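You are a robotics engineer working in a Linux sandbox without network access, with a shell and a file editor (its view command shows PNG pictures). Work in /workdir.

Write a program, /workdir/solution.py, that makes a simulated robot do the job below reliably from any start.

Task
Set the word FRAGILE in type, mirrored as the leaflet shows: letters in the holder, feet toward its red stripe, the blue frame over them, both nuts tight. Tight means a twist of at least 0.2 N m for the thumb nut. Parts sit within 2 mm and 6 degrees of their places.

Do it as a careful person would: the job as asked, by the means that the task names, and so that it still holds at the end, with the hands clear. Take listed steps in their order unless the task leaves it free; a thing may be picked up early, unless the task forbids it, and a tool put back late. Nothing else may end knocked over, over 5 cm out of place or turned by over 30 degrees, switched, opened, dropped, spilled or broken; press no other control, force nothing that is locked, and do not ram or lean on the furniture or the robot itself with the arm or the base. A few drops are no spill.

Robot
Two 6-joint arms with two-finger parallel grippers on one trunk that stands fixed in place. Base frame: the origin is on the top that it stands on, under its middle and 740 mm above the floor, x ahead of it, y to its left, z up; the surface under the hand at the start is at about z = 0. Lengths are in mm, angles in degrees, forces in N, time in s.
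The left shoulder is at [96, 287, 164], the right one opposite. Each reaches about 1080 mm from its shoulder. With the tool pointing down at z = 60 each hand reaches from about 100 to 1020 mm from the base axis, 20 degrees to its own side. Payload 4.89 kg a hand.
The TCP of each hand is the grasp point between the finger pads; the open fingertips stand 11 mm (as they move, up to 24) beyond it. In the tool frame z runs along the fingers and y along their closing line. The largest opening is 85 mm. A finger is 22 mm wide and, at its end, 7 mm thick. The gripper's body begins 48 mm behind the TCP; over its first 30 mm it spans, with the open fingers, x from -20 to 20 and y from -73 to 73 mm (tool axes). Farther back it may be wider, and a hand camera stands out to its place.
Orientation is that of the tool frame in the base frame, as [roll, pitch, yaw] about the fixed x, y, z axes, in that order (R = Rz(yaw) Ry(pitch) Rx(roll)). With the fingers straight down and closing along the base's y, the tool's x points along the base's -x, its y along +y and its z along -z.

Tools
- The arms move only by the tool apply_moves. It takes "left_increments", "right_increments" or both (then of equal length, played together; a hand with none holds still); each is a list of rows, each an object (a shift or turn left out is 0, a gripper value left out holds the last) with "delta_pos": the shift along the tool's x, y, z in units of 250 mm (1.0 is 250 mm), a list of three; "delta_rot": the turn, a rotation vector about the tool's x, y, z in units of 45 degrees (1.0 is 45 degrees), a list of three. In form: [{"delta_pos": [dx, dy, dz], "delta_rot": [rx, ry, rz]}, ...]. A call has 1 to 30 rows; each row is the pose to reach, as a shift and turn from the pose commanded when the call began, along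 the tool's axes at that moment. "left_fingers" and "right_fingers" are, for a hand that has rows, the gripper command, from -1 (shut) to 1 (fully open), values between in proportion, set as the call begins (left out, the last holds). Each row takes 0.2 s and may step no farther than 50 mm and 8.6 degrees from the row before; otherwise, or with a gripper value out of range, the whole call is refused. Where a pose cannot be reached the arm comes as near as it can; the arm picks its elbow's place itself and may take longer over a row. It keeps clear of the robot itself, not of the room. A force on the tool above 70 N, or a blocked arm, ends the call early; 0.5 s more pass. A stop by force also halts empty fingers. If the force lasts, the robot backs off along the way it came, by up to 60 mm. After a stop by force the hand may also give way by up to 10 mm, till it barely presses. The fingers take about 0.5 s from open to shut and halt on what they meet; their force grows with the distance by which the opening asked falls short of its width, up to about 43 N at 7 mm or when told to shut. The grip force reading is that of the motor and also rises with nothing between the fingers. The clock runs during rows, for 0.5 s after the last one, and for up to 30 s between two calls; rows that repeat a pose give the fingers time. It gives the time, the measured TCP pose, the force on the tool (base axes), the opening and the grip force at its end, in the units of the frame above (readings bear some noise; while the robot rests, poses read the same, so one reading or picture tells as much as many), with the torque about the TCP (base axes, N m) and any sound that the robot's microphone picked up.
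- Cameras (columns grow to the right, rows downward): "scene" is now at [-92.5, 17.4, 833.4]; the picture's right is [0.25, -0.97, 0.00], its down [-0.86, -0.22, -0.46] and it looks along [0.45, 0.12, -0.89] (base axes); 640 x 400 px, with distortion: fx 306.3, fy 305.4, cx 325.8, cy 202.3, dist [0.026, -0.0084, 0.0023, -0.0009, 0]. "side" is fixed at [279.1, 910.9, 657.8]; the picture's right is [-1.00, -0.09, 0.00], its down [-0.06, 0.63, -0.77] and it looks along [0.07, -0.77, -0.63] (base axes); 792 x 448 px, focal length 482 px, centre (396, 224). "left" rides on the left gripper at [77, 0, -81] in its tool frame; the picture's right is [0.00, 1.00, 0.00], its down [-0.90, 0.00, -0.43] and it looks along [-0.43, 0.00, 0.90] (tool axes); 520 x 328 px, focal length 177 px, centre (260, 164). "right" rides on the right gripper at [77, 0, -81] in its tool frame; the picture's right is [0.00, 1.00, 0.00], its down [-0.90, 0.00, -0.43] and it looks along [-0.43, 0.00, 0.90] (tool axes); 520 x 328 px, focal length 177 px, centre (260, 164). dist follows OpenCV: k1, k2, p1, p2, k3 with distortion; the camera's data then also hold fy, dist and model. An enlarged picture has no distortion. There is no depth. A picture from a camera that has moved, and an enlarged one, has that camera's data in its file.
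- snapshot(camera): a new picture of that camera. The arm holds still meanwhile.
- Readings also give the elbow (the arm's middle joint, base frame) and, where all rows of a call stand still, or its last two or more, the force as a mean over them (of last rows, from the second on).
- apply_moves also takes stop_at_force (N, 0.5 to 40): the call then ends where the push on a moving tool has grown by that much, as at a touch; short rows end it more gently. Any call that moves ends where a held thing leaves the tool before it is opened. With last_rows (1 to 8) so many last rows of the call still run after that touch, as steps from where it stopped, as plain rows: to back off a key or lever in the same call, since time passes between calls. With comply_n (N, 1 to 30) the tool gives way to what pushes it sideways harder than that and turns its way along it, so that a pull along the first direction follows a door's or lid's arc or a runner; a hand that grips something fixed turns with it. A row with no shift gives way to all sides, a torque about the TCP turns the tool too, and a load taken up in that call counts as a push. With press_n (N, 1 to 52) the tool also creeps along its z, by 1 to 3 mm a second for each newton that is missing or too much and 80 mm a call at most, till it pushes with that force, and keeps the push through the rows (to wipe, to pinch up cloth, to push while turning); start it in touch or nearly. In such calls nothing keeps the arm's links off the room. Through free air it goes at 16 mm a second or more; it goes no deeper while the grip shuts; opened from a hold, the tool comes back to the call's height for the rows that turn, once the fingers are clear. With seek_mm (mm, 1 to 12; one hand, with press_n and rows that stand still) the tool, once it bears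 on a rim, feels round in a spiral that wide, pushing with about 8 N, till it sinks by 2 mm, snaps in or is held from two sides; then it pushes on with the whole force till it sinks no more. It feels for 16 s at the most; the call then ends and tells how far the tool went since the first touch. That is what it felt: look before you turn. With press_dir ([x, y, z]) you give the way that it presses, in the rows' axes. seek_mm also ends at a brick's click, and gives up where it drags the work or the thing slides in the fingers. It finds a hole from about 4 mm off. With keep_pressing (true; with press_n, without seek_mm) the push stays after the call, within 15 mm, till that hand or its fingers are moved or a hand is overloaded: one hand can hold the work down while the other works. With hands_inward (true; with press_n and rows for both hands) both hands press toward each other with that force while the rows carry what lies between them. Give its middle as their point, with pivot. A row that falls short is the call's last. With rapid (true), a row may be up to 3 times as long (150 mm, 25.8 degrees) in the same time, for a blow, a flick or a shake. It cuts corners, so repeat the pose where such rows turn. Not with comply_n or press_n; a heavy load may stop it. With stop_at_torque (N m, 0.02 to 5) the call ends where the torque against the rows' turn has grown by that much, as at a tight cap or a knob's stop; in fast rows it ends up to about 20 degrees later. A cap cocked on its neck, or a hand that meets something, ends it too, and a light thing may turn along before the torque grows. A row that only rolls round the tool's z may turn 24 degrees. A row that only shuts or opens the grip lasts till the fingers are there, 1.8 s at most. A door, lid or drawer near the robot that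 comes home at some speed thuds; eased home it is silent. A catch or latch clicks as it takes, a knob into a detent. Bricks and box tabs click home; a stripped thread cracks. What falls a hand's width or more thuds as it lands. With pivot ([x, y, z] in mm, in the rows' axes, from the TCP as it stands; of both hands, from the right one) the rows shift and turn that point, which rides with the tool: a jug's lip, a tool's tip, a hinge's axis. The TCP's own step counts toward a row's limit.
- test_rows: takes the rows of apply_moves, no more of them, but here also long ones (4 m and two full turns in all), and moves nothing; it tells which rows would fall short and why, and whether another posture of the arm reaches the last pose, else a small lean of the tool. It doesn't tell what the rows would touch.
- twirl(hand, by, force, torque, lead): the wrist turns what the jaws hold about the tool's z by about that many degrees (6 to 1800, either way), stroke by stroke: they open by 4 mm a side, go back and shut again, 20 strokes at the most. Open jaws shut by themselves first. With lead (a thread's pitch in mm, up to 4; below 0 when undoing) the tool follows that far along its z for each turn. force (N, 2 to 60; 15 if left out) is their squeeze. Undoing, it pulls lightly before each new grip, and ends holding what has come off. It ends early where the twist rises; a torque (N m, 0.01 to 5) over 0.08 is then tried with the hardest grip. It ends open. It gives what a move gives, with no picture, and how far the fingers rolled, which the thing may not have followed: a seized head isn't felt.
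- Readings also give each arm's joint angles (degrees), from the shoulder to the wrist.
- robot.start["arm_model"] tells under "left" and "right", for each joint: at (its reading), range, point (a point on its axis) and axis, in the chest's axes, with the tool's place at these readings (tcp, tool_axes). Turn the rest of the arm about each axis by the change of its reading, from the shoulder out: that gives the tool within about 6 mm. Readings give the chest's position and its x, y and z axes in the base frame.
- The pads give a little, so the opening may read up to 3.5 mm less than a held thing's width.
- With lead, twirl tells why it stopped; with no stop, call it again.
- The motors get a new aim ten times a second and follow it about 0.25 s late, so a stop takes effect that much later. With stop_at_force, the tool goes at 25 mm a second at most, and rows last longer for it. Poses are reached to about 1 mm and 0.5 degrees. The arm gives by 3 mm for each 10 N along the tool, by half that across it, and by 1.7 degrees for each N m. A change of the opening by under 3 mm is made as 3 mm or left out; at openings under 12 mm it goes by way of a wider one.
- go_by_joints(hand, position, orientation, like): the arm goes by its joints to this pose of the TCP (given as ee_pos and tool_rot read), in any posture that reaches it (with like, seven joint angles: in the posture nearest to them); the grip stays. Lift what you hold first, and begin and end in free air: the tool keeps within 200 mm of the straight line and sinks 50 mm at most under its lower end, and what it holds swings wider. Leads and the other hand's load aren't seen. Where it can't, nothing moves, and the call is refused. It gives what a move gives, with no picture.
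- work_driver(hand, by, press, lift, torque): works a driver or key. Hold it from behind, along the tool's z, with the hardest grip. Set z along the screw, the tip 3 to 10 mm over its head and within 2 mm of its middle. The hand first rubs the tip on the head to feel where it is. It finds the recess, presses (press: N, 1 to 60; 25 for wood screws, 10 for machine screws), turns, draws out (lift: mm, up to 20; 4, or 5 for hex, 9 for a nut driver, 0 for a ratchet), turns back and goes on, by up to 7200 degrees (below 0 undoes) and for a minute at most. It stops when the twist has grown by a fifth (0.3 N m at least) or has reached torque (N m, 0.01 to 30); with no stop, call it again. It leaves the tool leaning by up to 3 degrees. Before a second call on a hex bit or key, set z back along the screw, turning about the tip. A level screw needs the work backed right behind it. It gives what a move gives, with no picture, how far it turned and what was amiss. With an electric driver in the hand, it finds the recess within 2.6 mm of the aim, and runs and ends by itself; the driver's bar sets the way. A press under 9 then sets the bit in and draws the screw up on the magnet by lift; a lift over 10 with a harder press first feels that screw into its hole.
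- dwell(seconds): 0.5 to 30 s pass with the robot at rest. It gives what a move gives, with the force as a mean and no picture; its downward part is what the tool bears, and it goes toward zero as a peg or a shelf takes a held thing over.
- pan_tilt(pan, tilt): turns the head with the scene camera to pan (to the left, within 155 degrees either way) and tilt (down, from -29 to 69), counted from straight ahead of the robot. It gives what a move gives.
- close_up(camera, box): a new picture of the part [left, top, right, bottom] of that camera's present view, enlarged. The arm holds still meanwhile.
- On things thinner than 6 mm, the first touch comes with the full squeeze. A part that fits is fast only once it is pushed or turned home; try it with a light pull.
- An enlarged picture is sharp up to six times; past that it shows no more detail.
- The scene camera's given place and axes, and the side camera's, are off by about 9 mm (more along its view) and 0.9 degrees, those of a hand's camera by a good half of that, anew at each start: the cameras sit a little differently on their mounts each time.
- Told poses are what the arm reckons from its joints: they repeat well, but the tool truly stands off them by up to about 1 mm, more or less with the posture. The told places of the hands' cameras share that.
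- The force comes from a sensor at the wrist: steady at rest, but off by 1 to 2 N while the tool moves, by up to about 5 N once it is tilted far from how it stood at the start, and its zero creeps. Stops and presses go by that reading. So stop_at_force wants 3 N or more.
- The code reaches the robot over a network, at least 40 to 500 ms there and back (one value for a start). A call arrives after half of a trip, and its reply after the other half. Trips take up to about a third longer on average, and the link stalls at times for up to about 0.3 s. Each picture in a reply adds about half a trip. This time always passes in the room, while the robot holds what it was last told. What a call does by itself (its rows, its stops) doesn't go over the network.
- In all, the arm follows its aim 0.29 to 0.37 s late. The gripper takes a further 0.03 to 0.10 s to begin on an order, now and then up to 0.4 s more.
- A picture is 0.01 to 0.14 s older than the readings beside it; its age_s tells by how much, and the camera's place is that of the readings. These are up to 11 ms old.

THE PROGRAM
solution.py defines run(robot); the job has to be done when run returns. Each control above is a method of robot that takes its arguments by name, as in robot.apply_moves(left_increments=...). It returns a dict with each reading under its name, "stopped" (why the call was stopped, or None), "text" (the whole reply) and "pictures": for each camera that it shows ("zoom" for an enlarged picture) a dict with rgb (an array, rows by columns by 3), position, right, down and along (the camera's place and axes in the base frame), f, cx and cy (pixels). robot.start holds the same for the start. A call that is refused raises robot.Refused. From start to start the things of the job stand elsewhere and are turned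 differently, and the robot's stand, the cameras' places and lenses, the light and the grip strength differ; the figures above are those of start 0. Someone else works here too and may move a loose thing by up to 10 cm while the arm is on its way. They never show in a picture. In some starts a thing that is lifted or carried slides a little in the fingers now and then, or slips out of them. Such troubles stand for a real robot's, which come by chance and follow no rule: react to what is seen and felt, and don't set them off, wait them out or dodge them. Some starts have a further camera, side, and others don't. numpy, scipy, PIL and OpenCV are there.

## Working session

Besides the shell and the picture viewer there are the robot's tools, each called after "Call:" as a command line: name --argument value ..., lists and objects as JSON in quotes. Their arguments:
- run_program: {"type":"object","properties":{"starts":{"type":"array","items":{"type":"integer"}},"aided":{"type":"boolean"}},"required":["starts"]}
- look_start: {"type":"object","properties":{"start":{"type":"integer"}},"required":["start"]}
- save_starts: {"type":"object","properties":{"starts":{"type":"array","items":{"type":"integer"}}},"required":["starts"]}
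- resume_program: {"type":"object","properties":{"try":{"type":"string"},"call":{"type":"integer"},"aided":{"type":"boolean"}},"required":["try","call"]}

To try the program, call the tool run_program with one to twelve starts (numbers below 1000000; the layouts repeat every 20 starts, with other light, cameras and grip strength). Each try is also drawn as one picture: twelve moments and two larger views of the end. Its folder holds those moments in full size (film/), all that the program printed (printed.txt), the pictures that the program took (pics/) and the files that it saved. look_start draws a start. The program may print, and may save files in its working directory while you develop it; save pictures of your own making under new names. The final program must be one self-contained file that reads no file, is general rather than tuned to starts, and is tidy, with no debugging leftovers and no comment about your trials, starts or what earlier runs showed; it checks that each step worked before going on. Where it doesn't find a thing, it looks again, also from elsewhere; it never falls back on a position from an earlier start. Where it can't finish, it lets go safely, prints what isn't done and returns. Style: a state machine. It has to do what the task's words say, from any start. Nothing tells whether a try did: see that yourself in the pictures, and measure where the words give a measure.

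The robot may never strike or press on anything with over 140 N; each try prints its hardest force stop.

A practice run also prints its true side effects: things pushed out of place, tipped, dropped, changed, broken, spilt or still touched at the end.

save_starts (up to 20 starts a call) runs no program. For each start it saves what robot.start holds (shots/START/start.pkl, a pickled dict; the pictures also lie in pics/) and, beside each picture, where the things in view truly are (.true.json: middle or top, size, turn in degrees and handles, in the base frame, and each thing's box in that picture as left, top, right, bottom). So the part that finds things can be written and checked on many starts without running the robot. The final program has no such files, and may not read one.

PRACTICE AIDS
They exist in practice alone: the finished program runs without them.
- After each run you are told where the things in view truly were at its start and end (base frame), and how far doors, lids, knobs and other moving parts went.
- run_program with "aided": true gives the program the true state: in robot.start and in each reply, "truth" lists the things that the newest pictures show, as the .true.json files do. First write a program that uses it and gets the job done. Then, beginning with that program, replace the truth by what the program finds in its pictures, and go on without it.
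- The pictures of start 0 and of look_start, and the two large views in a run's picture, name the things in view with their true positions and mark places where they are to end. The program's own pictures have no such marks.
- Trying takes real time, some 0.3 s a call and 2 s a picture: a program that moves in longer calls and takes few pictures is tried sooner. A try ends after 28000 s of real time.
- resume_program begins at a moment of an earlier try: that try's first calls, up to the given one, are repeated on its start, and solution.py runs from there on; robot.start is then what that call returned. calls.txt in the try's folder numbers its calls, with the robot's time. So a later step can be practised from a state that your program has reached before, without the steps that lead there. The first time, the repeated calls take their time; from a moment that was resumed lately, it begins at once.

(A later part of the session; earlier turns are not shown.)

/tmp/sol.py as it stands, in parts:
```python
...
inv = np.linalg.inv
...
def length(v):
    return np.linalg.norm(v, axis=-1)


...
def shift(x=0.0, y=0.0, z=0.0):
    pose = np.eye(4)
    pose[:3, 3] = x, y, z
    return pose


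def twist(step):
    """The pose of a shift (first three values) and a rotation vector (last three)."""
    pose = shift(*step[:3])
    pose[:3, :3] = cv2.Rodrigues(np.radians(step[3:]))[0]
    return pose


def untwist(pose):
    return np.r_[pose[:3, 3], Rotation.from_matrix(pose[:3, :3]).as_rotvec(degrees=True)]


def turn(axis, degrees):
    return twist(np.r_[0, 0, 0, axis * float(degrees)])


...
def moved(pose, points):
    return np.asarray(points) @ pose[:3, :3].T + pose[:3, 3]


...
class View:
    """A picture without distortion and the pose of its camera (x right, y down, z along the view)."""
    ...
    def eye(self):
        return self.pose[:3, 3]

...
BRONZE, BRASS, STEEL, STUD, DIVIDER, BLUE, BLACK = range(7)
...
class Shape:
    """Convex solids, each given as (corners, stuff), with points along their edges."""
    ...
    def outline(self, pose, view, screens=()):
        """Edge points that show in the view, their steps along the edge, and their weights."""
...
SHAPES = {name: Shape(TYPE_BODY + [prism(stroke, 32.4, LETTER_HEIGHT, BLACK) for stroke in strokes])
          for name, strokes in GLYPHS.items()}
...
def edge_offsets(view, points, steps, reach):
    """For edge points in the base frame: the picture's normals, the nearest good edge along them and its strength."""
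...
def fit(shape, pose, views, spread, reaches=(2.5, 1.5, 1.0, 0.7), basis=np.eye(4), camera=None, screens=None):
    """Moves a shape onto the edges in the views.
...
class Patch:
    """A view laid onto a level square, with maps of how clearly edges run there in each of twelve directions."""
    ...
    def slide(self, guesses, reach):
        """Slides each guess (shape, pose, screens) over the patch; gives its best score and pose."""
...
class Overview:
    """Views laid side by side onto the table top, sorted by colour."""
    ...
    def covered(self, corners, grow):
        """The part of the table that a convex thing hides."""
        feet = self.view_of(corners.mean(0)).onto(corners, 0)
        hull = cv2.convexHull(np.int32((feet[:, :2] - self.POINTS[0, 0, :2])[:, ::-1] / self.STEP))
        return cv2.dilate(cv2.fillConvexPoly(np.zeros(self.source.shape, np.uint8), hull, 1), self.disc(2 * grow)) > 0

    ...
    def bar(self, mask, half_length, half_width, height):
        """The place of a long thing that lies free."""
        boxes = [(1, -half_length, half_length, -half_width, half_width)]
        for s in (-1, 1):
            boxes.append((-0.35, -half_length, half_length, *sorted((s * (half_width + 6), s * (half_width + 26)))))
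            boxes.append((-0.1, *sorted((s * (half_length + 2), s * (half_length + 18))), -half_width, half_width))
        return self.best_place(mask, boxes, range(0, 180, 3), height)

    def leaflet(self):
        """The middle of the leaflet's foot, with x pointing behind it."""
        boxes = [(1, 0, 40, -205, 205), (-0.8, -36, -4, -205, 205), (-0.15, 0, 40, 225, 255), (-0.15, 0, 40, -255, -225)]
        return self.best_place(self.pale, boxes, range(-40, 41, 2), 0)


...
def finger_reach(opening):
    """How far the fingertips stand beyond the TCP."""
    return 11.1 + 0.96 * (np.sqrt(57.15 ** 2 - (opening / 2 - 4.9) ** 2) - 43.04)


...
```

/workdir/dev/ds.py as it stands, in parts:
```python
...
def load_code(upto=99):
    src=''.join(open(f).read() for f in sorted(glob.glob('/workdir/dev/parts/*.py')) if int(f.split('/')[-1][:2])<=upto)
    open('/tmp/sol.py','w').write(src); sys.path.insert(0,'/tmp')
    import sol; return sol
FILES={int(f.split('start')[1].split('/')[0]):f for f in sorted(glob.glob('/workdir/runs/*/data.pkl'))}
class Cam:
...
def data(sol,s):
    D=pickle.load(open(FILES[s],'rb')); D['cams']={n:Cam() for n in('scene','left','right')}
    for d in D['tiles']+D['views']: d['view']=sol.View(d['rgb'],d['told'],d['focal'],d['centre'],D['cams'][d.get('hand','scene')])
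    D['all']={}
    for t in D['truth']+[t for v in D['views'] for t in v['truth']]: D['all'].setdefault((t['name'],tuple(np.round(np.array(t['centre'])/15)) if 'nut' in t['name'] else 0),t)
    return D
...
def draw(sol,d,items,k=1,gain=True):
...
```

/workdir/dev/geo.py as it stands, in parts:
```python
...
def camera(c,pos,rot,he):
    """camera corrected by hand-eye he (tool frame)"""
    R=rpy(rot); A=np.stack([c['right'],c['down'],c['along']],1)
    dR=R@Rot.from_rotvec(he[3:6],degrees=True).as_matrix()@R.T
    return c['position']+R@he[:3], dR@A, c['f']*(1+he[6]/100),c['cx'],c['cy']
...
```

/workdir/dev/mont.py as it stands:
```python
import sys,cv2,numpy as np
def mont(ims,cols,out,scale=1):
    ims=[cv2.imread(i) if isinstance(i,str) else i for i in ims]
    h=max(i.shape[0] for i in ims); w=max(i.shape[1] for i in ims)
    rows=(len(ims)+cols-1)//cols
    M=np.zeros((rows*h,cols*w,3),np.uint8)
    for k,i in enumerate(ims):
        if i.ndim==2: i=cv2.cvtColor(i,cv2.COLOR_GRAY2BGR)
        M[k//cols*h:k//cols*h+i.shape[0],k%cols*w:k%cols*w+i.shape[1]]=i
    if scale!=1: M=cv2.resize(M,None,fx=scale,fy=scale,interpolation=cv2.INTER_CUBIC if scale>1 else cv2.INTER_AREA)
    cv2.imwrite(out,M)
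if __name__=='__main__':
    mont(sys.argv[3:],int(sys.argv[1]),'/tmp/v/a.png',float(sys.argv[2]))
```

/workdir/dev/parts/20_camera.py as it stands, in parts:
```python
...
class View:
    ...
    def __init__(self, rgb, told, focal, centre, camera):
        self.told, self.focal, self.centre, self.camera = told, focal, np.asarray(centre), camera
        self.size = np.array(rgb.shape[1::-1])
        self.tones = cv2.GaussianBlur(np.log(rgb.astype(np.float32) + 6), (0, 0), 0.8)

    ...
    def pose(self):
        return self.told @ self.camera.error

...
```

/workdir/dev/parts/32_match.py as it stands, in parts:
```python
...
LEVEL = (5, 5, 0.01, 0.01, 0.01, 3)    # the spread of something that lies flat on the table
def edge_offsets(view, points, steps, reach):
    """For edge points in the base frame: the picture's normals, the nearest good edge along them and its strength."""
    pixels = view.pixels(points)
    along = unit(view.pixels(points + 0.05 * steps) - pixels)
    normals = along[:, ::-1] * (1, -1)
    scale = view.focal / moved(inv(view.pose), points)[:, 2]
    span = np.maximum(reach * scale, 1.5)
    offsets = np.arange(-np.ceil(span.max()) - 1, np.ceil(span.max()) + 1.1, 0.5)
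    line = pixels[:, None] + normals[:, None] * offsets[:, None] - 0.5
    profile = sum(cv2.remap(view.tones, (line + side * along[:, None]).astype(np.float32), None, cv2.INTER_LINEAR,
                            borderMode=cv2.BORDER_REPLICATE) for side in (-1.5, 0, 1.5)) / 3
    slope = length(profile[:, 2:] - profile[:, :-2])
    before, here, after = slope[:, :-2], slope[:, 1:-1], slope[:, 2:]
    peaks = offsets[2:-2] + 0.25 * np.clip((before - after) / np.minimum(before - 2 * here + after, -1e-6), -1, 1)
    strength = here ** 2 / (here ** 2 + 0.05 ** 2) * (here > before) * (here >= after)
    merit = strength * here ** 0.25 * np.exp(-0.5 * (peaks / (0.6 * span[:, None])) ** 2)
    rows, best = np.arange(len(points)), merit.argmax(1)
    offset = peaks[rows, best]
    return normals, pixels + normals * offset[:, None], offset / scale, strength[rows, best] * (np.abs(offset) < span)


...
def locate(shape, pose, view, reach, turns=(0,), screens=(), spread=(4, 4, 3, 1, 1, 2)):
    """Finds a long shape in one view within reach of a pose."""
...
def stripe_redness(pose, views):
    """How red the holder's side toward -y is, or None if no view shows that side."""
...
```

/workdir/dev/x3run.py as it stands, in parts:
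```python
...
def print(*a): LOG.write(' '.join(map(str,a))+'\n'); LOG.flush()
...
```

View /tmp/v/a.png

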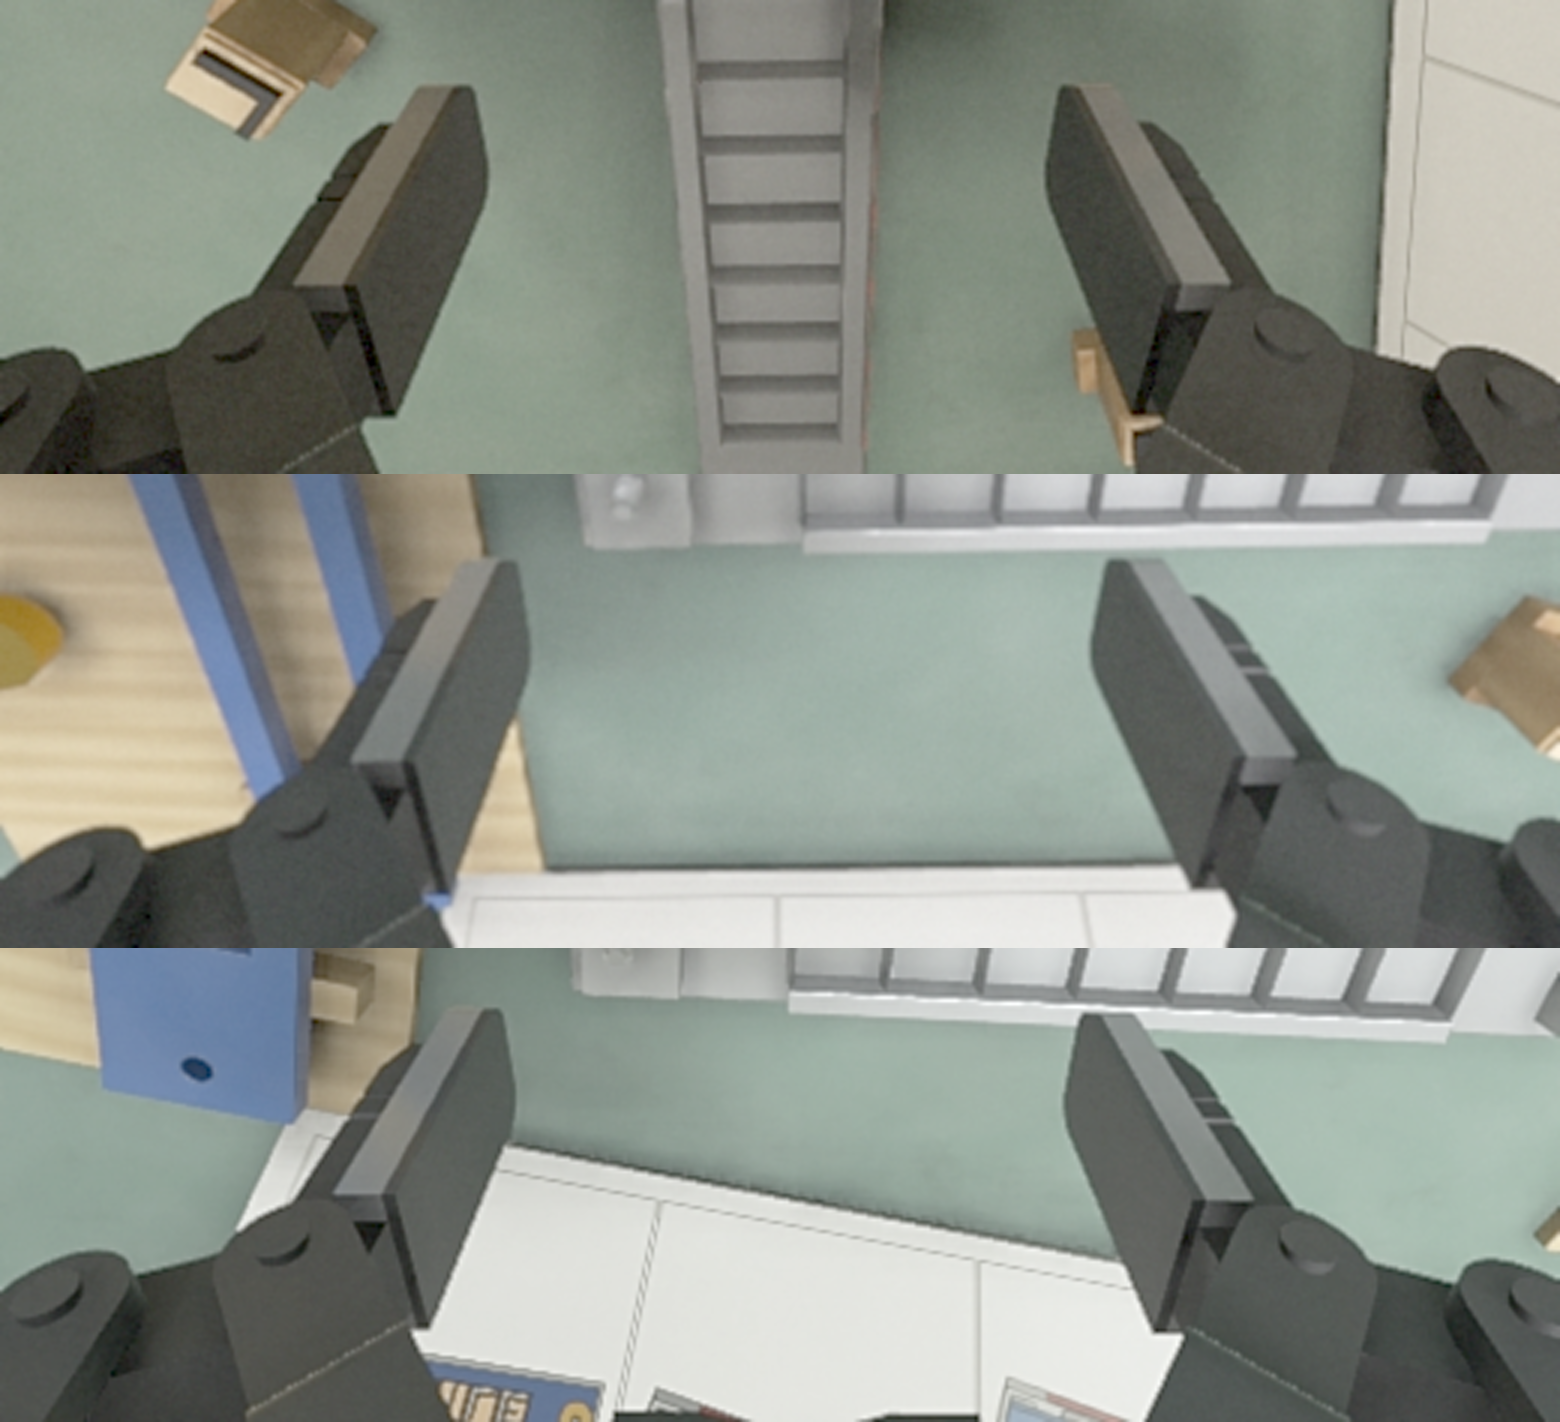

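```bash
cd /workdir/dev; rm -f /tmp/v/a.png; cat > t6.py <<'E'
from ds import *
sol=load_code(); from sol import *
def pads(opening,p=(11,1.1,7.5,37.5,0,0,2)):
    hw,sil,th,ln,dz,dy,r=p
    tip=finger_reach(opening)+dz; out=[]
    prof=[(s*x,z) for s in(-1,1) for x,z in((hw,tip-ln),(hw,tip-r),(hw-r,tip))]
    for s in(-1,1):
        for a,b,st in((0,sil,BLACK),(sil,th,STEEL)):
            out.append((np.array([(x,s*(opening/2+dy+y),z) for x,z in prof for y in(a,b)]),st))
    return Shape(out,1.5)
def toolview(d):
    v=View(d['rgb'],inv(d['tool'])@d['told'],d['focal'],d['centre'],Cam()); return v
def fcal(v,S):
    v.camera.error=np.eye(4)
    patch=Patch(v,S.middle,90,2)
    g=[(S,shift(z=z)@turn(Z,a),()) for z in range(-14,15,2) for a in(-1,0,1)]
    sc,P=max(patch.slide(g,18),key=lambda r:r[0])
    v.camera.error=inv(v.told)@inv(P)@v.told
    return fit(S,np.eye(4),[v],[1e-3]*6,(1.5,1,.7,.5),camera=v.camera)
if __name__=='__main__':
    S=pads(85.0); ims=[]; CAL=pickle.load(open('data/cal.pkl','rb'))
    for s in FILES:
        D=data(sol,s)
        for n in('left','right'):
            for d in [d for d in D['views'] if d['tag']=='holder' and d['hand']==n][:2]:
                d['view']=v=toolview(d); t0=time.time(); f=fcal(v,S)
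                print(s,n[0],round(f.share,2),untwist(v.camera.error).round(2),untwist(CAL[s][n]).round(1),round(time.time()-t0,2))
            if len(ims)<3: ims.append(draw(sol,d,[(S,np.eye(4))],3)[510:])
    mont(ims,1,'/tmp/v/a.png')
E
python3 t6.py
```

```text
101 l 0.68 [-7.000e-01 -5.900e-01  1.091e+01 -1.300e-01  1.000e-02  6.300e-01] [-2.4  0.1 -1.4  0.8  0.2  0.1] 0.2
101 l 0.74 [-0.09 -0.52 11.51 -0.16  0.15  0.02] [-2.4  0.1 -1.4  0.8  0.2  0.1] 0.18
101 r 0.73 [-5.54  5.89  8.38  0.22  0.25  0.3 ] [-3.5  5.3  7.3  0.5  0.2  0.7] 0.19
101 r 0.77 [-4.56  5.19  8.72  0.31  0.17  0.26] [-3.5  5.3  7.3  0.5  0.2  0.7] 0.19
108 l 0.71 [-0.78  4.01  4.21  0.09  0.02  0.1 ] [-1.3  2.8  4.8  0.1  0.1  0.1] 0.19
108 l 0.67 [-1.31  3.64  3.99  0.01  0.04  0.22] [-1.3  2.8  4.8  0.1  0.1  0.1] 0.18
108 r 0.76 [ 5.53  1.41 -2.24 -0.   -0.17 -0.42] [ 4.6  0.7 -2.8  0.1 -0.1 -0.4] 0.18
108 r 0.7 [ 3.23  2.09 -2.97 -0.04  0.09 -1.09] [ 4.6  0.7 -2.8  0.1 -0.1 -0.4] 0.18
110 l 0.69 [ 1.21 -1.64  1.47 -0.02  0.18 -0.99] [ 2.4 -3.1  2.2 -0.2  0.2 -0.1] 0.15
110 l 0.68 [ 0.89 -1.64  1.93 -0.09  0.1  -0.85] [ 2.4 -3.1  2.2 -0.2  0.2 -0.1] 0.15
110 r 0.71 [-4.18 -2.82 -5.42 -0.02 -0.22  0.14] [-6.1 -3.1 -5.5 -0.2  0.2 -0.2] 0.16
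110 r 0.69 [-4.88 -2.53 -4.18  0.03  0.04  0.48] [-6.1 -3.1 -5.5 -0.2  0.2 -0.2] 0.16
115 l 0.66 [-0.73  3.19  6.6  -0.02 -0.08 -0.23] [-3.2  2.7  4.5  0.5  1.1  0.3] 0.15
115 l 0.69 [-1.11  3.88  6.72 -0.1  -0.05 -0.1 ] [-3.2  2.7  4.5  0.5  1.1  0.3] 0.15
115 r 0.68 [-0.55  0.59  1.84  0.15 -0.84 -0.11] [-1.6  0.4  2.3  0.1 -0.6  0.3] 0.15
115 r 0.81 [-3.04  1.35  2.98  0.04 -0.33  0.06] [-1.6  0.4  2.3  0.1 -0.6  0.3] 0.16
100 l 0.64 [  1.66  -2.56 -11.66   0.04   0.15   0.04] [ 8.4 -1.7 -2.9  0.5 -1.2  1.5] 0.16
100 l 0.64 [  1.81  -2.51 -12.15  -0.03   0.22   0.1 ] [ 8.4 -1.7 -2.9  0.5 -1.2  1.5] 0.15
100 r 0.75 [-0.14 -4.81  5.69  0.45 -0.6  -0.18] [ -3.7 -10.7  -2.6  -1.    0.3  -0.5] 0.15
100 r 0.78 [-2.1  -2.86  7.3   0.23 -0.24  0.07] [ -3.7 -10.7  -2.6  -1.    0.3  -0.5] 0.16
102 l 0.71 [3.12 2.16 0.26 0.   0.18 0.49] [3.4 1.5 0.4 0.4 0.4 0.5] 0.16
102 l 0.67 [ 2.75 -0.68 -1.09  0.11  0.48  0.49] [3.4 1.5 0.4 0.4 0.4 0.5] 0.16
102 r 0.73 [-1.82 -0.17  1.86  0.32 -0.73 -0.15] [-2.  -0.3  1.6  0.3 -0.9  0. ] 0.15
102 r 0.77 [-1.88  0.21  2.31  0.11 -0.6  -0.05] [-2.  -0.3  1.6  0.3 -0.9  0. ] 0.15
103 l 0.58 [ 0.1   9.39 -2.28 -0.6  -0.44 -0.54] [-2.3  8.8  4.3 -0.4  0.4 -0.5] 0.14
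103 l 0.69 [-1.82 10.76 -1.58 -0.18  0.47  0.68] [-2.3  8.8  4.3 -0.4  0.4 -0.5] 0.16
103 r 0.68 [-0.14  1.5  -2.33  0.01  0.09  0.25] [ 0.9  0.3 -0.5  0.   0.   0.1] 0.15
103 r 0.73 [ 0.88  0.43 -1.13  0.03 -0.01  0.03] [ 0.9  0.3 -0.5  0.   0.   0.1] 0.11
104 l 0.76 [-3.45 -2.23  0.88  0.08  0.27  0.31] [-4.6 -3.2  0.1  0.3  0.7  0.2] 0.16
104 l 0.78 [-4.57 -2.31  0.81  0.14  0.4   0.24] [-4.6 -3.2  0.1  0.3  0.7  0.2] 0.15
104 r 0.71 [-5.25 -1.82 -9.52 -0.09  0.1   0.27] [-3.9  1.7 -1.4  0.6  0.   0.6] 0.14
104 r 0.68 [-4.25 -3.07 -9.89 -0.03  0.03  0.3 ] [-3.9  1.7 -1.4  0.6  0.   0.6] 0.15
105 l 0.65 [ 0.72  7.76 -0.12 -0.02 -0.11  0.15] [ 1.1  6.9  1.3  0.2  0.1 -0. ] 0.15
105 l 0.66 [ 1.02  7.37 -0.39  0.02  0.06  0.27] [ 1.1  6.9  1.3  0.2  0.1 -0. ] 0.15
105 r 0.78 [-5.95  2.36 -1.93 -0.11 -0.08  0.38] [-6.5  1.5 -1.2 -0.4  0.1  0.3] 0.15
105 r 0.67 [-5.18  1.97 -2.09 -0.06 -0.36  0.12] [-6.5  1.5 -1.2 -0.4  0.1  0.3] 0.14
106 l 0.68 [ 3.85  1.39  1.42 -0.04  0.01  0.73] [ 2.2  0.8  1.8  0.3  0.  -0. ] 0.15
106 l 0.66 [ 2.05  1.13  0.39  0.21  0.09 -0.22] [ 2.2  0.8  1.8  0.3  0.  -0. ] 0.15
106 r 0.68 [-1.27  1.24 -5.24 -0.14 -0.11 -0.13] [-0.6 -0.6 -4.1 -0.3 -0.5 -0.1] 0.15
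106 r 0.7 [-1.93  0.88 -5.75 -0.23 -0.18 -0.17] [-0.6 -0.6 -4.1 -0.3 -0.5 -0.1] 0.15
107 l 0.65 [ 0.99 -0.24 -6.51 -0.15 -0.06 -0.54] [-0.5 -2.5  0.3 -0.9  0.4 -0.2] 0.15
107 l 0.63 [ 0.68 -0.42 -8.22 -0.08  0.21  0.33] [-0.5 -2.5  0.3 -0.9  0.4 -0.2] 0.15
107 r 0.7 [ 2.12 -0.24 -3.9  -0.01  0.03 -0.62] [ 3.  -0.8 -2.1 -0.2  0.1  0.1] 0.16
107 r 0.69 [ 3.8   0.67 -4.14 -0.   -0.06 -0.09] [ 3.  -0.8 -2.1 -0.2  0.1  0.1] 0.15
109 l 0.62 [ 0.32  0.84 -1.31 -0.19 -0.04 -0.59] [-0.9 -0.4 -0.9 -0.1  0.5  0.1] 0.15
109 l 0.6 [ 0.23  1.48 -2.61 -0.06  0.13  0.16] [-0.9 -0.4 -0.9 -0.1  0.5  0.1] 0.15
109 r 0.73 [ 4.51 -6.48 -3.93  0.17  0.38  0.2 ] [ 4.7 -7.1 -3.5  0.2  0.5  0.3] 0.15
109 r 0.73 [ 4.99 -7.11 -4.14  0.19  0.23 -0.  ] [ 4.7 -7.1 -3.5  0.2  0.5  0.3] 0.16
111 l 0.75 [-5.01 -2.05  1.6  -0.07 -0.06 -0.08] [-5.8 -2.1  2.3 -0.2  0.2 -0.2] 0.16
111 l 0.76 [-4.77 -1.16  1.99 -0.09  0.06  0.  ] [-5.8 -2.1  2.3 -0.2  0.2 -0.2] 0.15
111 r 0.64 [ -0.41   1.66 -14.51  -0.13  -0.04   0.43] [ 0.9  8.7 -6.7  2.  -0.7 -0.1] 0.15
111 r 0.71 [ -2.09   1.24 -13.24  -0.11  -0.1   -0.33] [ 0.9  8.7 -6.7  2.  -0.7 -0.1] 0.15
116 l 0.75 [-3.24 -1.74  5.35  0.33 -0.18  0.46] [ 0.7 -3.  -1.6  0.1 -1.5 -0.7] 0.15
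116 l 0.64 [-3.83 -2.56  5.62  0.32 -0.11  0.43] [ 0.7 -3.  -1.6  0.1 -1.5 -0.7] 0.15
116 r 0.6 [ 5.03 -4.31 -5.31  0.22  0.77 -0.2 ] [ 6.4 -1.7 -6.1  0.9  0.8  0.1] 0.15
116 r 0.71 [ 7.31 -3.39 -5.47  0.3   0.57 -0.15] [ 6.4 -1.7 -6.1  0.9  0.8  0.1] 0.16
```

View /tmp/v/a.png

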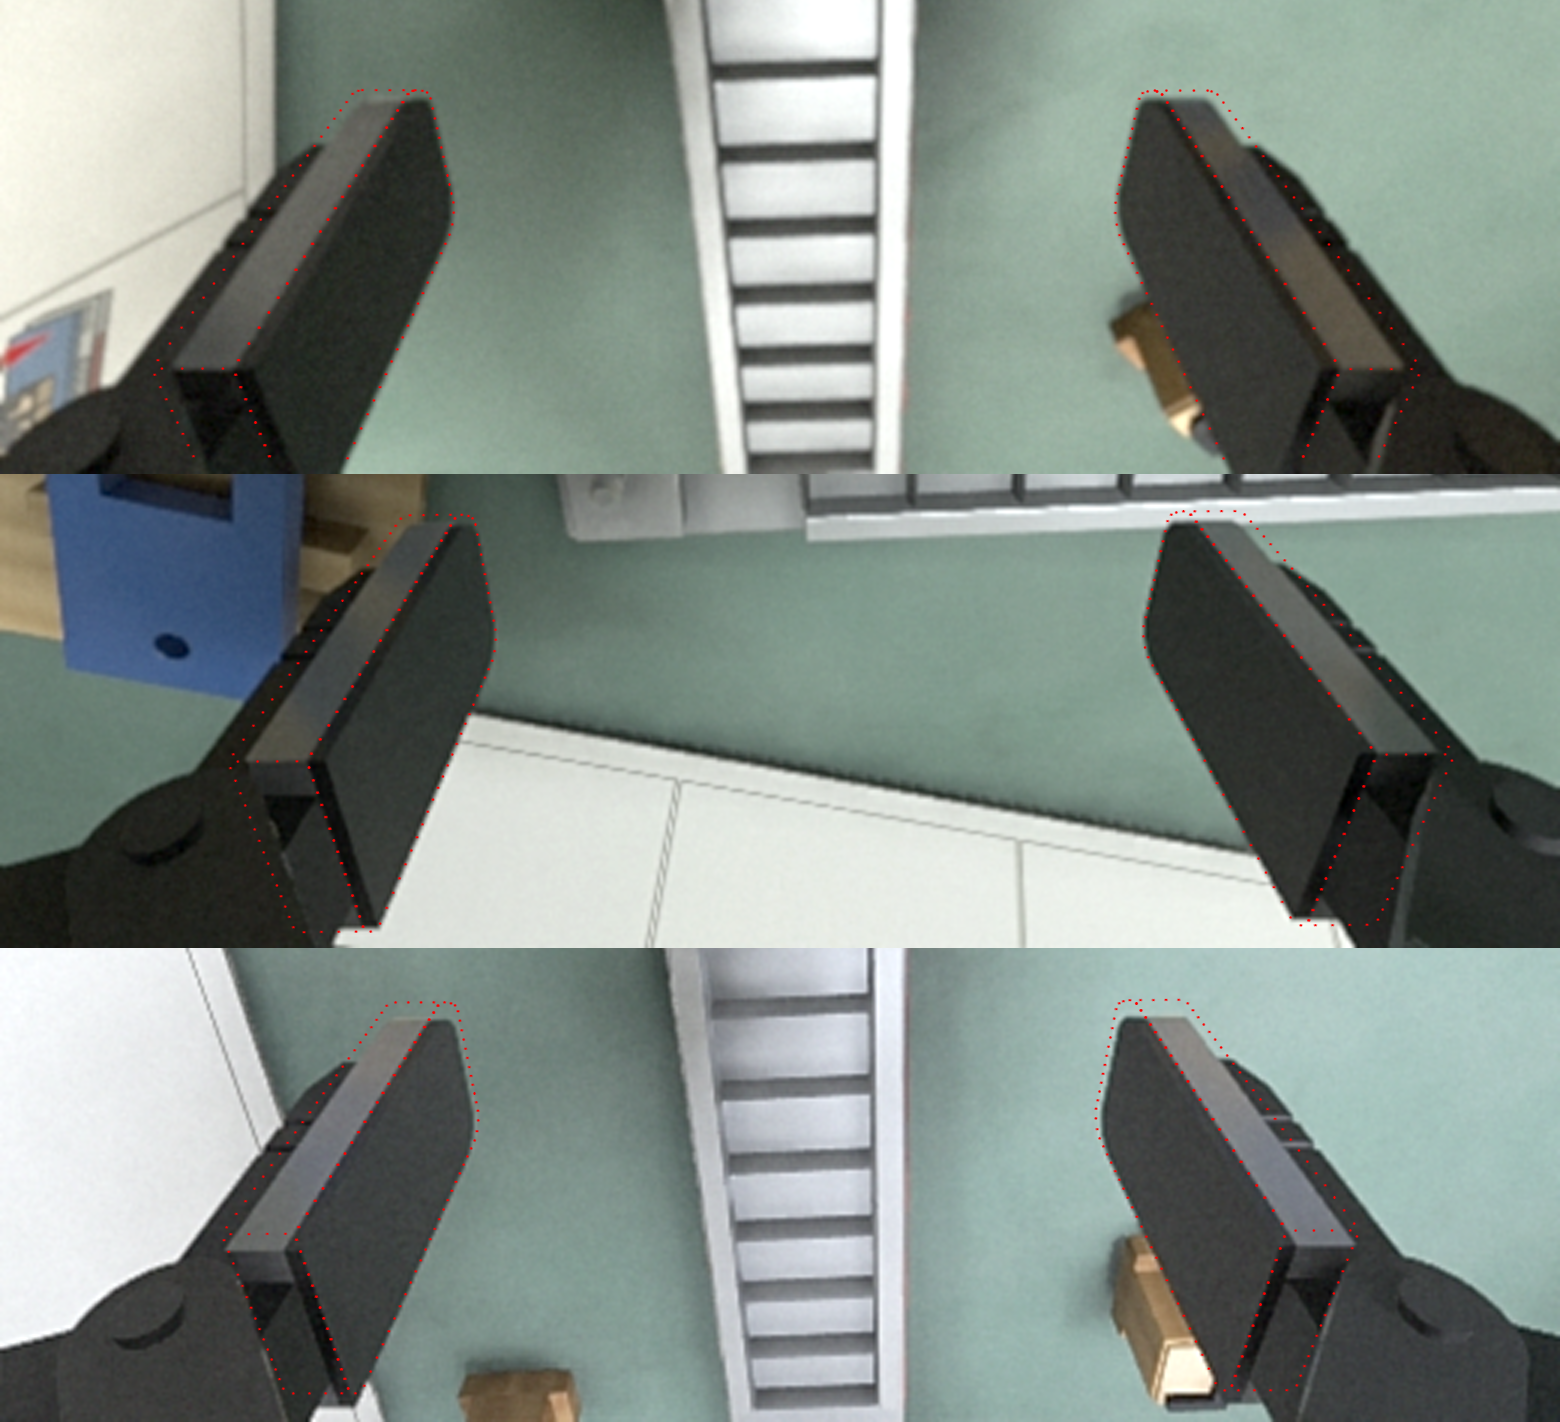

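```bash
cd /workdir/dev; python3 - <<'E'
import re
p='parts/20_camera.py'; s=open(p).read()
s=s.replace("self.tones = cv2.GaussianBlur(np.log(rgb.astype(np.float32) + 6), (0, 0), 0.8)","self.tones = np.log(cv2.GaussianBlur(rgb.astype(np.float32), (0, 0), 0.7) + 6)")
open(p,'w').write(s)
p='parts/32_match.py'; s=open(p).read()
old=s[s.index("    slope = length(profile[:, 2:]"):s.index("    rows, best = np.arange(len(points))")]
new='''    slope = length(np.exp(profile[:, 2:]) - np.exp(profile[:, :-2]))
    before, here, after = slope[:, :-2], slope[:, 1:-1], slope[:, 2:]
    peaks = offsets[2:-2] + 0.25 * np.clip((before - after) / np.minimum(before - 2 * here + after, -1e-6), -1, 1)
    contrast = length(profile[:, 3:-1] - profile[:, 1:-3])
    strength = contrast ** 2 / (contrast ** 2 + 0.05 ** 2) * (here > before) * (here >= after)
    merit = strength * contrast ** 0.25 * np.exp(-0.5 * (peaks / (0.6 * span[:, None])) ** 2)
'''
s=s.replace(old,new); open(p,'w').write(s)
E
cat > t7.py <<'E'
from t6 import *
np.set_printoptions(suppress=True,linewidth=200)
S=pads(85.0,(11,1.0,6.5,37.5,0,0,2.5)); CAL={}
for s in FILES:
    D=data(sol,s); O=Overview([d['view'] for d in D['tiles']])
    tr={k[0]:t for k,t in D['all'].items()}; t=tr['type holder']
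    sl,L=O.leaflet(); hid=O.covered(moved(L,[(x,y,z) for x,z in((0,0),(173,266)) for y in(-210,210)]),6)
    sh,H=O.bar(O.pale&~hid,140,30,14)
    def err(T): return np.round(np.r_[T[:2,3]-t['centre'][:2],(np.degrees(np.arctan2(T[1,0],T[0,0]))-t['yaw']+45)%90-45],1)
    CAL[s]=dict(Hhead=H)
    for n in ('left','right'):
        ds_=[d for d in D['views'] if d['tag']=='holder' and d['hand']==n]; V=[d['view'] for d in ds_]
        E=[]
        for d in ds_: v=toolview(d); f=fcal(v,S); E.append(untwist(v.camera.error))
        E=np.array(E); cam=D['cams'][n]; cam.error=twist(np.median(E,0))
        fs=[locate(SHAPES['holder'],H,v,40,np.arange(-4.5,5,1.5),spread=(4,4,1,.5,.5,2)) for v in V]
        P=np.median([untwist(inv(H)@f.pose) for f in fs],0)*[1,1,0,0,0,1]
        f=fit(SHAPES['holder'],H@twist(P),V,LEVEL,(2,1.5,1,1,.7,.7),camera=cam)
        red=[stripe_redness(f.pose@turn(Z,k),V) for k in (0,180)]
        print(s,n[0],[round(float(g.share),2) for g in fs],round(f.share,2),err(f.pose),untwist(cam.error).round(1),(np.median(E,0)-untwist(cam.error)).round(1),E.std(0).round(1),[r and round(float(r),1) for r in red])
        CAL[s][n]=cam.error; CAL[s]['H'+n]=f.pose@turn(Z,0 if red[0]>red[1] else 180)
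pickle.dump(CAL,open('data/cal.pkl','wb'))
E
python3 t7.py
```

```text
101 l [0.7, 0.68] 0.68 [ 0.6  0.3 -0.4] [-0.8 -1.  11.6 -0.6 -0.   0. ] [ 0.2  0.5 -0.1  0.5  0.   0.1] [0.5 0.2 0.  0.  0.1 0. ] [None, 0.8]Traceback (most recent call last):
  File "/workdir/dev/t7.py", line 21, in <module>
    CAL[s][n]=cam.error; CAL[s]['H'+n]=f.pose@turn(Z,0 if red[0]>red[1] else 180)
                                                          ^^^^^^^^^^^^^
TypeError: '<' not supported between instances of 'float' and 'NoneType'
```

```bash
cd /workdir/dev; sed -i 's/0 if red\[0\]>red\[1\] else 180/0 if (red[0] if red[0] is not None else .4)>(red[1] if red[1] is not None else .4) else 180/' t7.py; python3 t7.py
```

```text
101 l [0.7, 0.68] 0.68 [ 0.6  0.3 -0.4] [-0.8 -1.  11.6 -0.6 -0.   0. ] [ 0.2  0.5 -0.1  0.5  0.   0.1] [0.5 0.2 0.  0.  0.1 0. ] [None, 0.8]
101 r [0.58, 0.75, 0.73, 0.74] 0.67 [ 1.1  0.3 -0.6] [-5.2  5.6  8.3  0.4  0.5  0.3] [ 1.  -0.2  1.2 -0.2 -0.4  0.1] [0.7 0.4 0.9 0.1 0.  0.1] [-0.1, 0.8]
108 l [0.78, 0.75] 0.75 [-1.2 -0.2  0.4] [-1.1  2.6  4.7  0.1  0.1  0.1] [ 0.2  0.5  1.  -0.  -0.1  0.1] [0.3 0.1 0.1 0.  0.  0.1] [None, 1.0]
108 r [0.73, 0.81, 0.8, 0.85] 0.77 [-1.3  1.2  0.2] [ 4.7  0.9 -2.9  0.1 -0.2 -0.4] [-0.2 -0.4  0.8 -0.1  0.1 -0.1] [0.6 0.7 0.9 0.1 0.1 0.1] [-0.1, 1.0]
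110 l [0.66, 0.76] 0.7 [-1.6 -0.6 -0. ] [ 2.3 -2.9  2.  -0.2  0.3 -0.1] [-0.8  1.1  0.4  0.2 -0.  -0.3] [0.2 0.1 0.  0.  0.1 0. ] [1.0, None]
110 r [0.77, 0.73, 0.83, 0.84] 0.75 [-0.9 -0.6  0.3] [-6.  -3.3 -5.5 -0.2  0.2 -0.2] [ 0.8  0.4  0.8  0.2 -0.1  0.4] [0.4 0.3 0.3 0.1 0.1 0.1] [0.9, -0.2]
115 l [0.78, 0.71, 0.73] 0.73 [-1.3  0.7  0.2] [-1.2  2.8  7.6  0.   0.1 -0.2] [-0.   0.1  0.6  0.1 -0.1  0. ] [0.2 0.3 0.  0.  0.  0. ] [0.8, -0.1]
115 r [0.83, 0.78, 0.78, 0.84] 0.79 [-0.2  1.1  0.1] [-1.5  0.3  2.2  0.1 -0.6  0.3] [-0.9  0.5  0.4  0.1  0.3 -0.1] [0.6 0.6 0.2 0.  0.  0.1] [0.8, -0.1]
100 l [0.74, 0.67, 0.66, 0.72] 0.68 [-0.7 -0.8  0.3] [  1.9  -3.4 -10.6  -0.    0.1  -0.1] [-0.1  0.7  0.9  0.1  0.1 -0. ] [1.  0.5 1.1 0.1 0.1 0.4] [0.9, -0.1]
100 r [0.76, 0.79, 0.87, 0.87] 0.81 [-1.3 -0.3  0.2] [-2.4 -3.9  6.   0.5 -0.2 -0.1] [-0.5 -0.2  0.8 -0.1  0.   0. ] [0.9 0.8 0.4 0.  0.2 0.1] [1.0, -0.1]
102 l [0.84, 0.72, 0.84, 0.82] 0.78 [-0.1 -0.5  0.4] [3.4 1.4 0.4 0.4 0.5 0.5] [ 0.1 -0.   1.2 -0.2 -0.2 -0.1] [0.7 0.7 0.6 0.1 0.1 0.1] [-0.1, 1.0]
102 r [0.63, 0.68, 0.68, 0.68] 0.63 [-0.7 -0.5  0.5] [-1.5  0.4  1.2  0.4 -1.1 -0. ] [-0.8 -0.3  1.3 -0.2  0.4 -0. ] [0.8 0.5 0.4 0.1 0.  0.2] [-0.2, 0.9]
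103 l [0.69, 0.7, 0.77, 0.72] 0.7 [0.8 0.6 0.1] [-2.4  9.9 -1.3  0.2  0.6  0.1] [ 1.2  0.2 -0.2 -0.4 -0.5  0.1] [0.7 0.2 0.3 0.1 0.1 0.5] [0.8, -0.2]
103 r [0.73, 0.81, 0.78, 0.75] 0.75 [0.9 0.2 0.4] [ 1.2  0.5 -0.8  0.1 -0.1  0.1] [-0.2  0.4 -0.1 -0.   0.1 -0.1] [0.4 0.3 0.4 0.  0.  0.2] [0.9, -0.1]
104 l [0.76, 0.67, 0.74, 0.74] 0.71 [ 0.5 -0.1 -0.3] [-4.4 -2.5 -0.6  0.4  0.6  0.2] [ 0.2  0.2  1.3 -0.2 -0.2  0.1] [0.8 0.5 0.6 0.1 0.  0.3] [-0.2, 1.0]
104 r [0.61, 0.71, 0.64, 0.74] 0.66 [ 0.2 -0.  -0.1] [ -4.9  -1.9 -10.5  -0.1   0.2   0.1] [ 0.8  0.   1.1  0.  -0.1  0.2] [0.7 0.6 0.3 0.  0.  0. ] [-0.1, 0.9]
105 l [0.76, 0.66, 0.76, 0.69] 0.7 [ 0.  -0.6  0.1] [ 1.3  7.   0.9  0.2 -0.  -0. ] [-0.4  0.1  0.2 -0.2  0.   0.1] [0.8 0.4 0.8 0.1 0.2 0.3] [-0.1, 0.9]
105 r [0.76, 0.83, 0.83, 0.88] 0.81 [ 0.3 -0.8  0. ] [-6.4  1.5 -1.4 -0.4  0.   0.3] [ 0.2  1.2 -0.1  0.4 -0.1  0.1] [0.2 0.6 0.7 0.  0.1 0. ] [-0.1, 1.0]
106 l [0.69, 0.67, 0.63, 0.68] 0.65 [-0.9 -0.1 -0. ] [ 2.6  1.4  0.8  0.4 -0.1 -0.1] [-0.1  0.2  0.6 -0.3  0.   0. ] [0.9 0.4 0.5 0.  0.1 0.3] [0.8, -0.1]
106 r [0.71, 0.8, 0.81, 0.86] 0.78 [-0.2  0.7 -0. ] [-0.6 -0.7 -4.2 -0.4 -0.5 -0.1] [-0.5  0.9  0.2  0.4  0.3  0.1] [0.7 0.4 0.2 0.  0.2 0.1] [0.9, -0.1]
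107 l [0.77, 0.66, 0.68, 0.72] 0.7 [0.3 0.2 0.2] [ 1.2 -1.2 -6.7  0.   0.3  0.3] [-0.7  0.5  0.2  0.   0.1 -0.4] [0.5 0.4 0.1 0.  0.1 0.3] [0.8, -0.2]
107 r [0.65, 0.72, 0.74, 0.85] 0.71 [0.  0.  0.2] [ 3.1 -0.9 -2.3 -0.2  0.1  0.1] [ 0.1  1.  -0.5  0.3 -0.   0.1] [0.4 0.4 0.4 0.1 0.1 0.1] [0.8, -0.2]
109 l [0.63, 0.74, 0.58, 0.59] 0.61 [ 0.2  0.3 -0.2] [-0.6 -0.1 -1.3 -0.1  0.4  0.1] [ 0.7  0.6  0.   0.1 -0.3 -0.1] [0.5 0.6 0.3 0.  0.1 0.1] [0.8, -0.2]
109 r [0.72, 0.62, 0.62, 0.64] 0.63 [ 1.1  0.3 -0.5] [ 5.1 -6.7 -3.9  0.3  0.4  0.2] [-0.2 -0.5  1.8 -0.1 -0.3 -0.7] [0.5 0.4 0.5 0.  0.  0. ] [0.9, -0.2]
111 l [0.82, 0.64, 0.79, 0.73] 0.73 [-0.7 -0.2  0.2] [-5.6 -2.   2.  -0.2  0.1 -0.2] [ 0.3  0.7  0.1  0.2 -0.1  0.2] [0.5 0.4 0.3 0.  0.  0. ] [-0.2, 1.0]
111 r [0.62, 0.78, 0.74, 0.83] 0.7 [-0.8  1.3  0.2] [ -2.    0.  -14.3  -0.2   0.1  -0.6] [ 2.   0.7  0.1  0.1 -0.4  1.1] [1.1 0.8 0.4 0.1 0.1 0.4] [-0.1, 0.9]
116 l [0.82, 0.73, 0.74, 0.78] 0.73 [ 0.9 -0.5  0.2] [-2.7 -2.4  4.7  0.7 -0.3  0.6] [-0.6 -0.1  0.7 -0.4  0.2 -0.2] [0.3 0.4 0.2 0.  0.  0. ] [0.9, -0.1]
116 r [0.75, 0.73, 0.77, 0.75] 0.73 [ 1.4 -0.3  0.2] [ 6.6 -1.8 -6.4  0.9  0.8  0.1] [ 0.6 -1.   1.  -0.6 -0.2 -0.2] [0.6 0.4 0.1 0.  0.  0. ] [0.8, -0.1]
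```

```bash
cd /workdir/dev; cat > refit.py <<'E'
from ds import *
sol=load_code(); from sol import *
np.set_printoptions(suppress=True,linewidth=200)
def score(S,items,sig=0.3):
    tot=0
    for view,pose,*sc in items:
        P,st,w=S.outline(pose,view,*sc)
        if len(P)<4: continue
        _,_,off,stg=edge_offsets(view,moved(pose,P),st@pose[:3,:3].T,0.9)
        tot+=(w*stg*np.exp(-.5*(off/sig)**2)).sum()/w.sum()
    return tot/len(items)
def descend(make,p,items,steps,names=None,sig=0.3):
    p=np.array(p,float); best=score(make(p),items,sig)
    for h in steps:
        for k in range(len(p)):
            for d in (h,-h):
                moved_=False
                while True:
                    q=p.copy(); q[k]+=d
                    try: v=score(make(q),items,sig)
                    except Exception: break
                    if v>best+1e-4: best,p,moved_=v,q,True
                    else: break
                if moved_: break
        print(h,round(best,4),p.round(2),flush=True)
    return p
E
cat > t8.py <<'E'
from refit import *
from t6 import toolview
CAL=pickle.load(open('data/cal.pkl','rb'))
def pads(p,opening=85.):
    hw,sil,th,ln,dz,dy,r,rz=p
    tip=finger_reach(opening)+dz; out=[]
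    prof=[(s*x,z) for s in(-1,1) for x,z in((hw,tip-ln),(hw,tip-rz),(hw-r,tip))]
    for s in(-1,1):
        for a,b,st in((0,sil,BLACK),(sil,th,STEEL)):
            out.append((np.array([(x,s*(opening/2+dy+y),z) for x,z in prof for y in(a,b)]),st))
    return Shape(out,1.5)
items=[];ds_=[]
for s in list(FILES)[1:]:
    D=data(sol,s)
    for n in('left','right'):
        V=[d for d in D['views'] if d['tag']=='holder' and d['hand']==n]
        if len(V)<4: continue
        d=V[s%4]; d['view']=v=toolview(d); v.camera.error=CAL[s][n]; items.append((v,np.eye(4))); ds_.append(d)
p=descend(pads,(11,1.0,6.5,37.5,0,0,2.5,2.5),items,(.4,.2,.1),sig=.4)
mont([draw(sol,d,[(pads(p),np.eye(4))],3)[510:] for d in ds_[3:6]],1,'/tmp/v/a.png')
E
rm /tmp/v/a.png; time python3 t8.py
```

```text
0.4 0.5766 [10.6  1.   7.3 37.1  0.   0.   2.9  2.9]
0.2 0.577 [10.6  1.   7.3 37.1  0.   0.   3.3  2.9]
0.1 0.5773 [10.6  1.   7.3 37.1  0.   0.   3.2  2.9]
real	0m4.294s
user	0m4.252s
sys	0m0.230s
```

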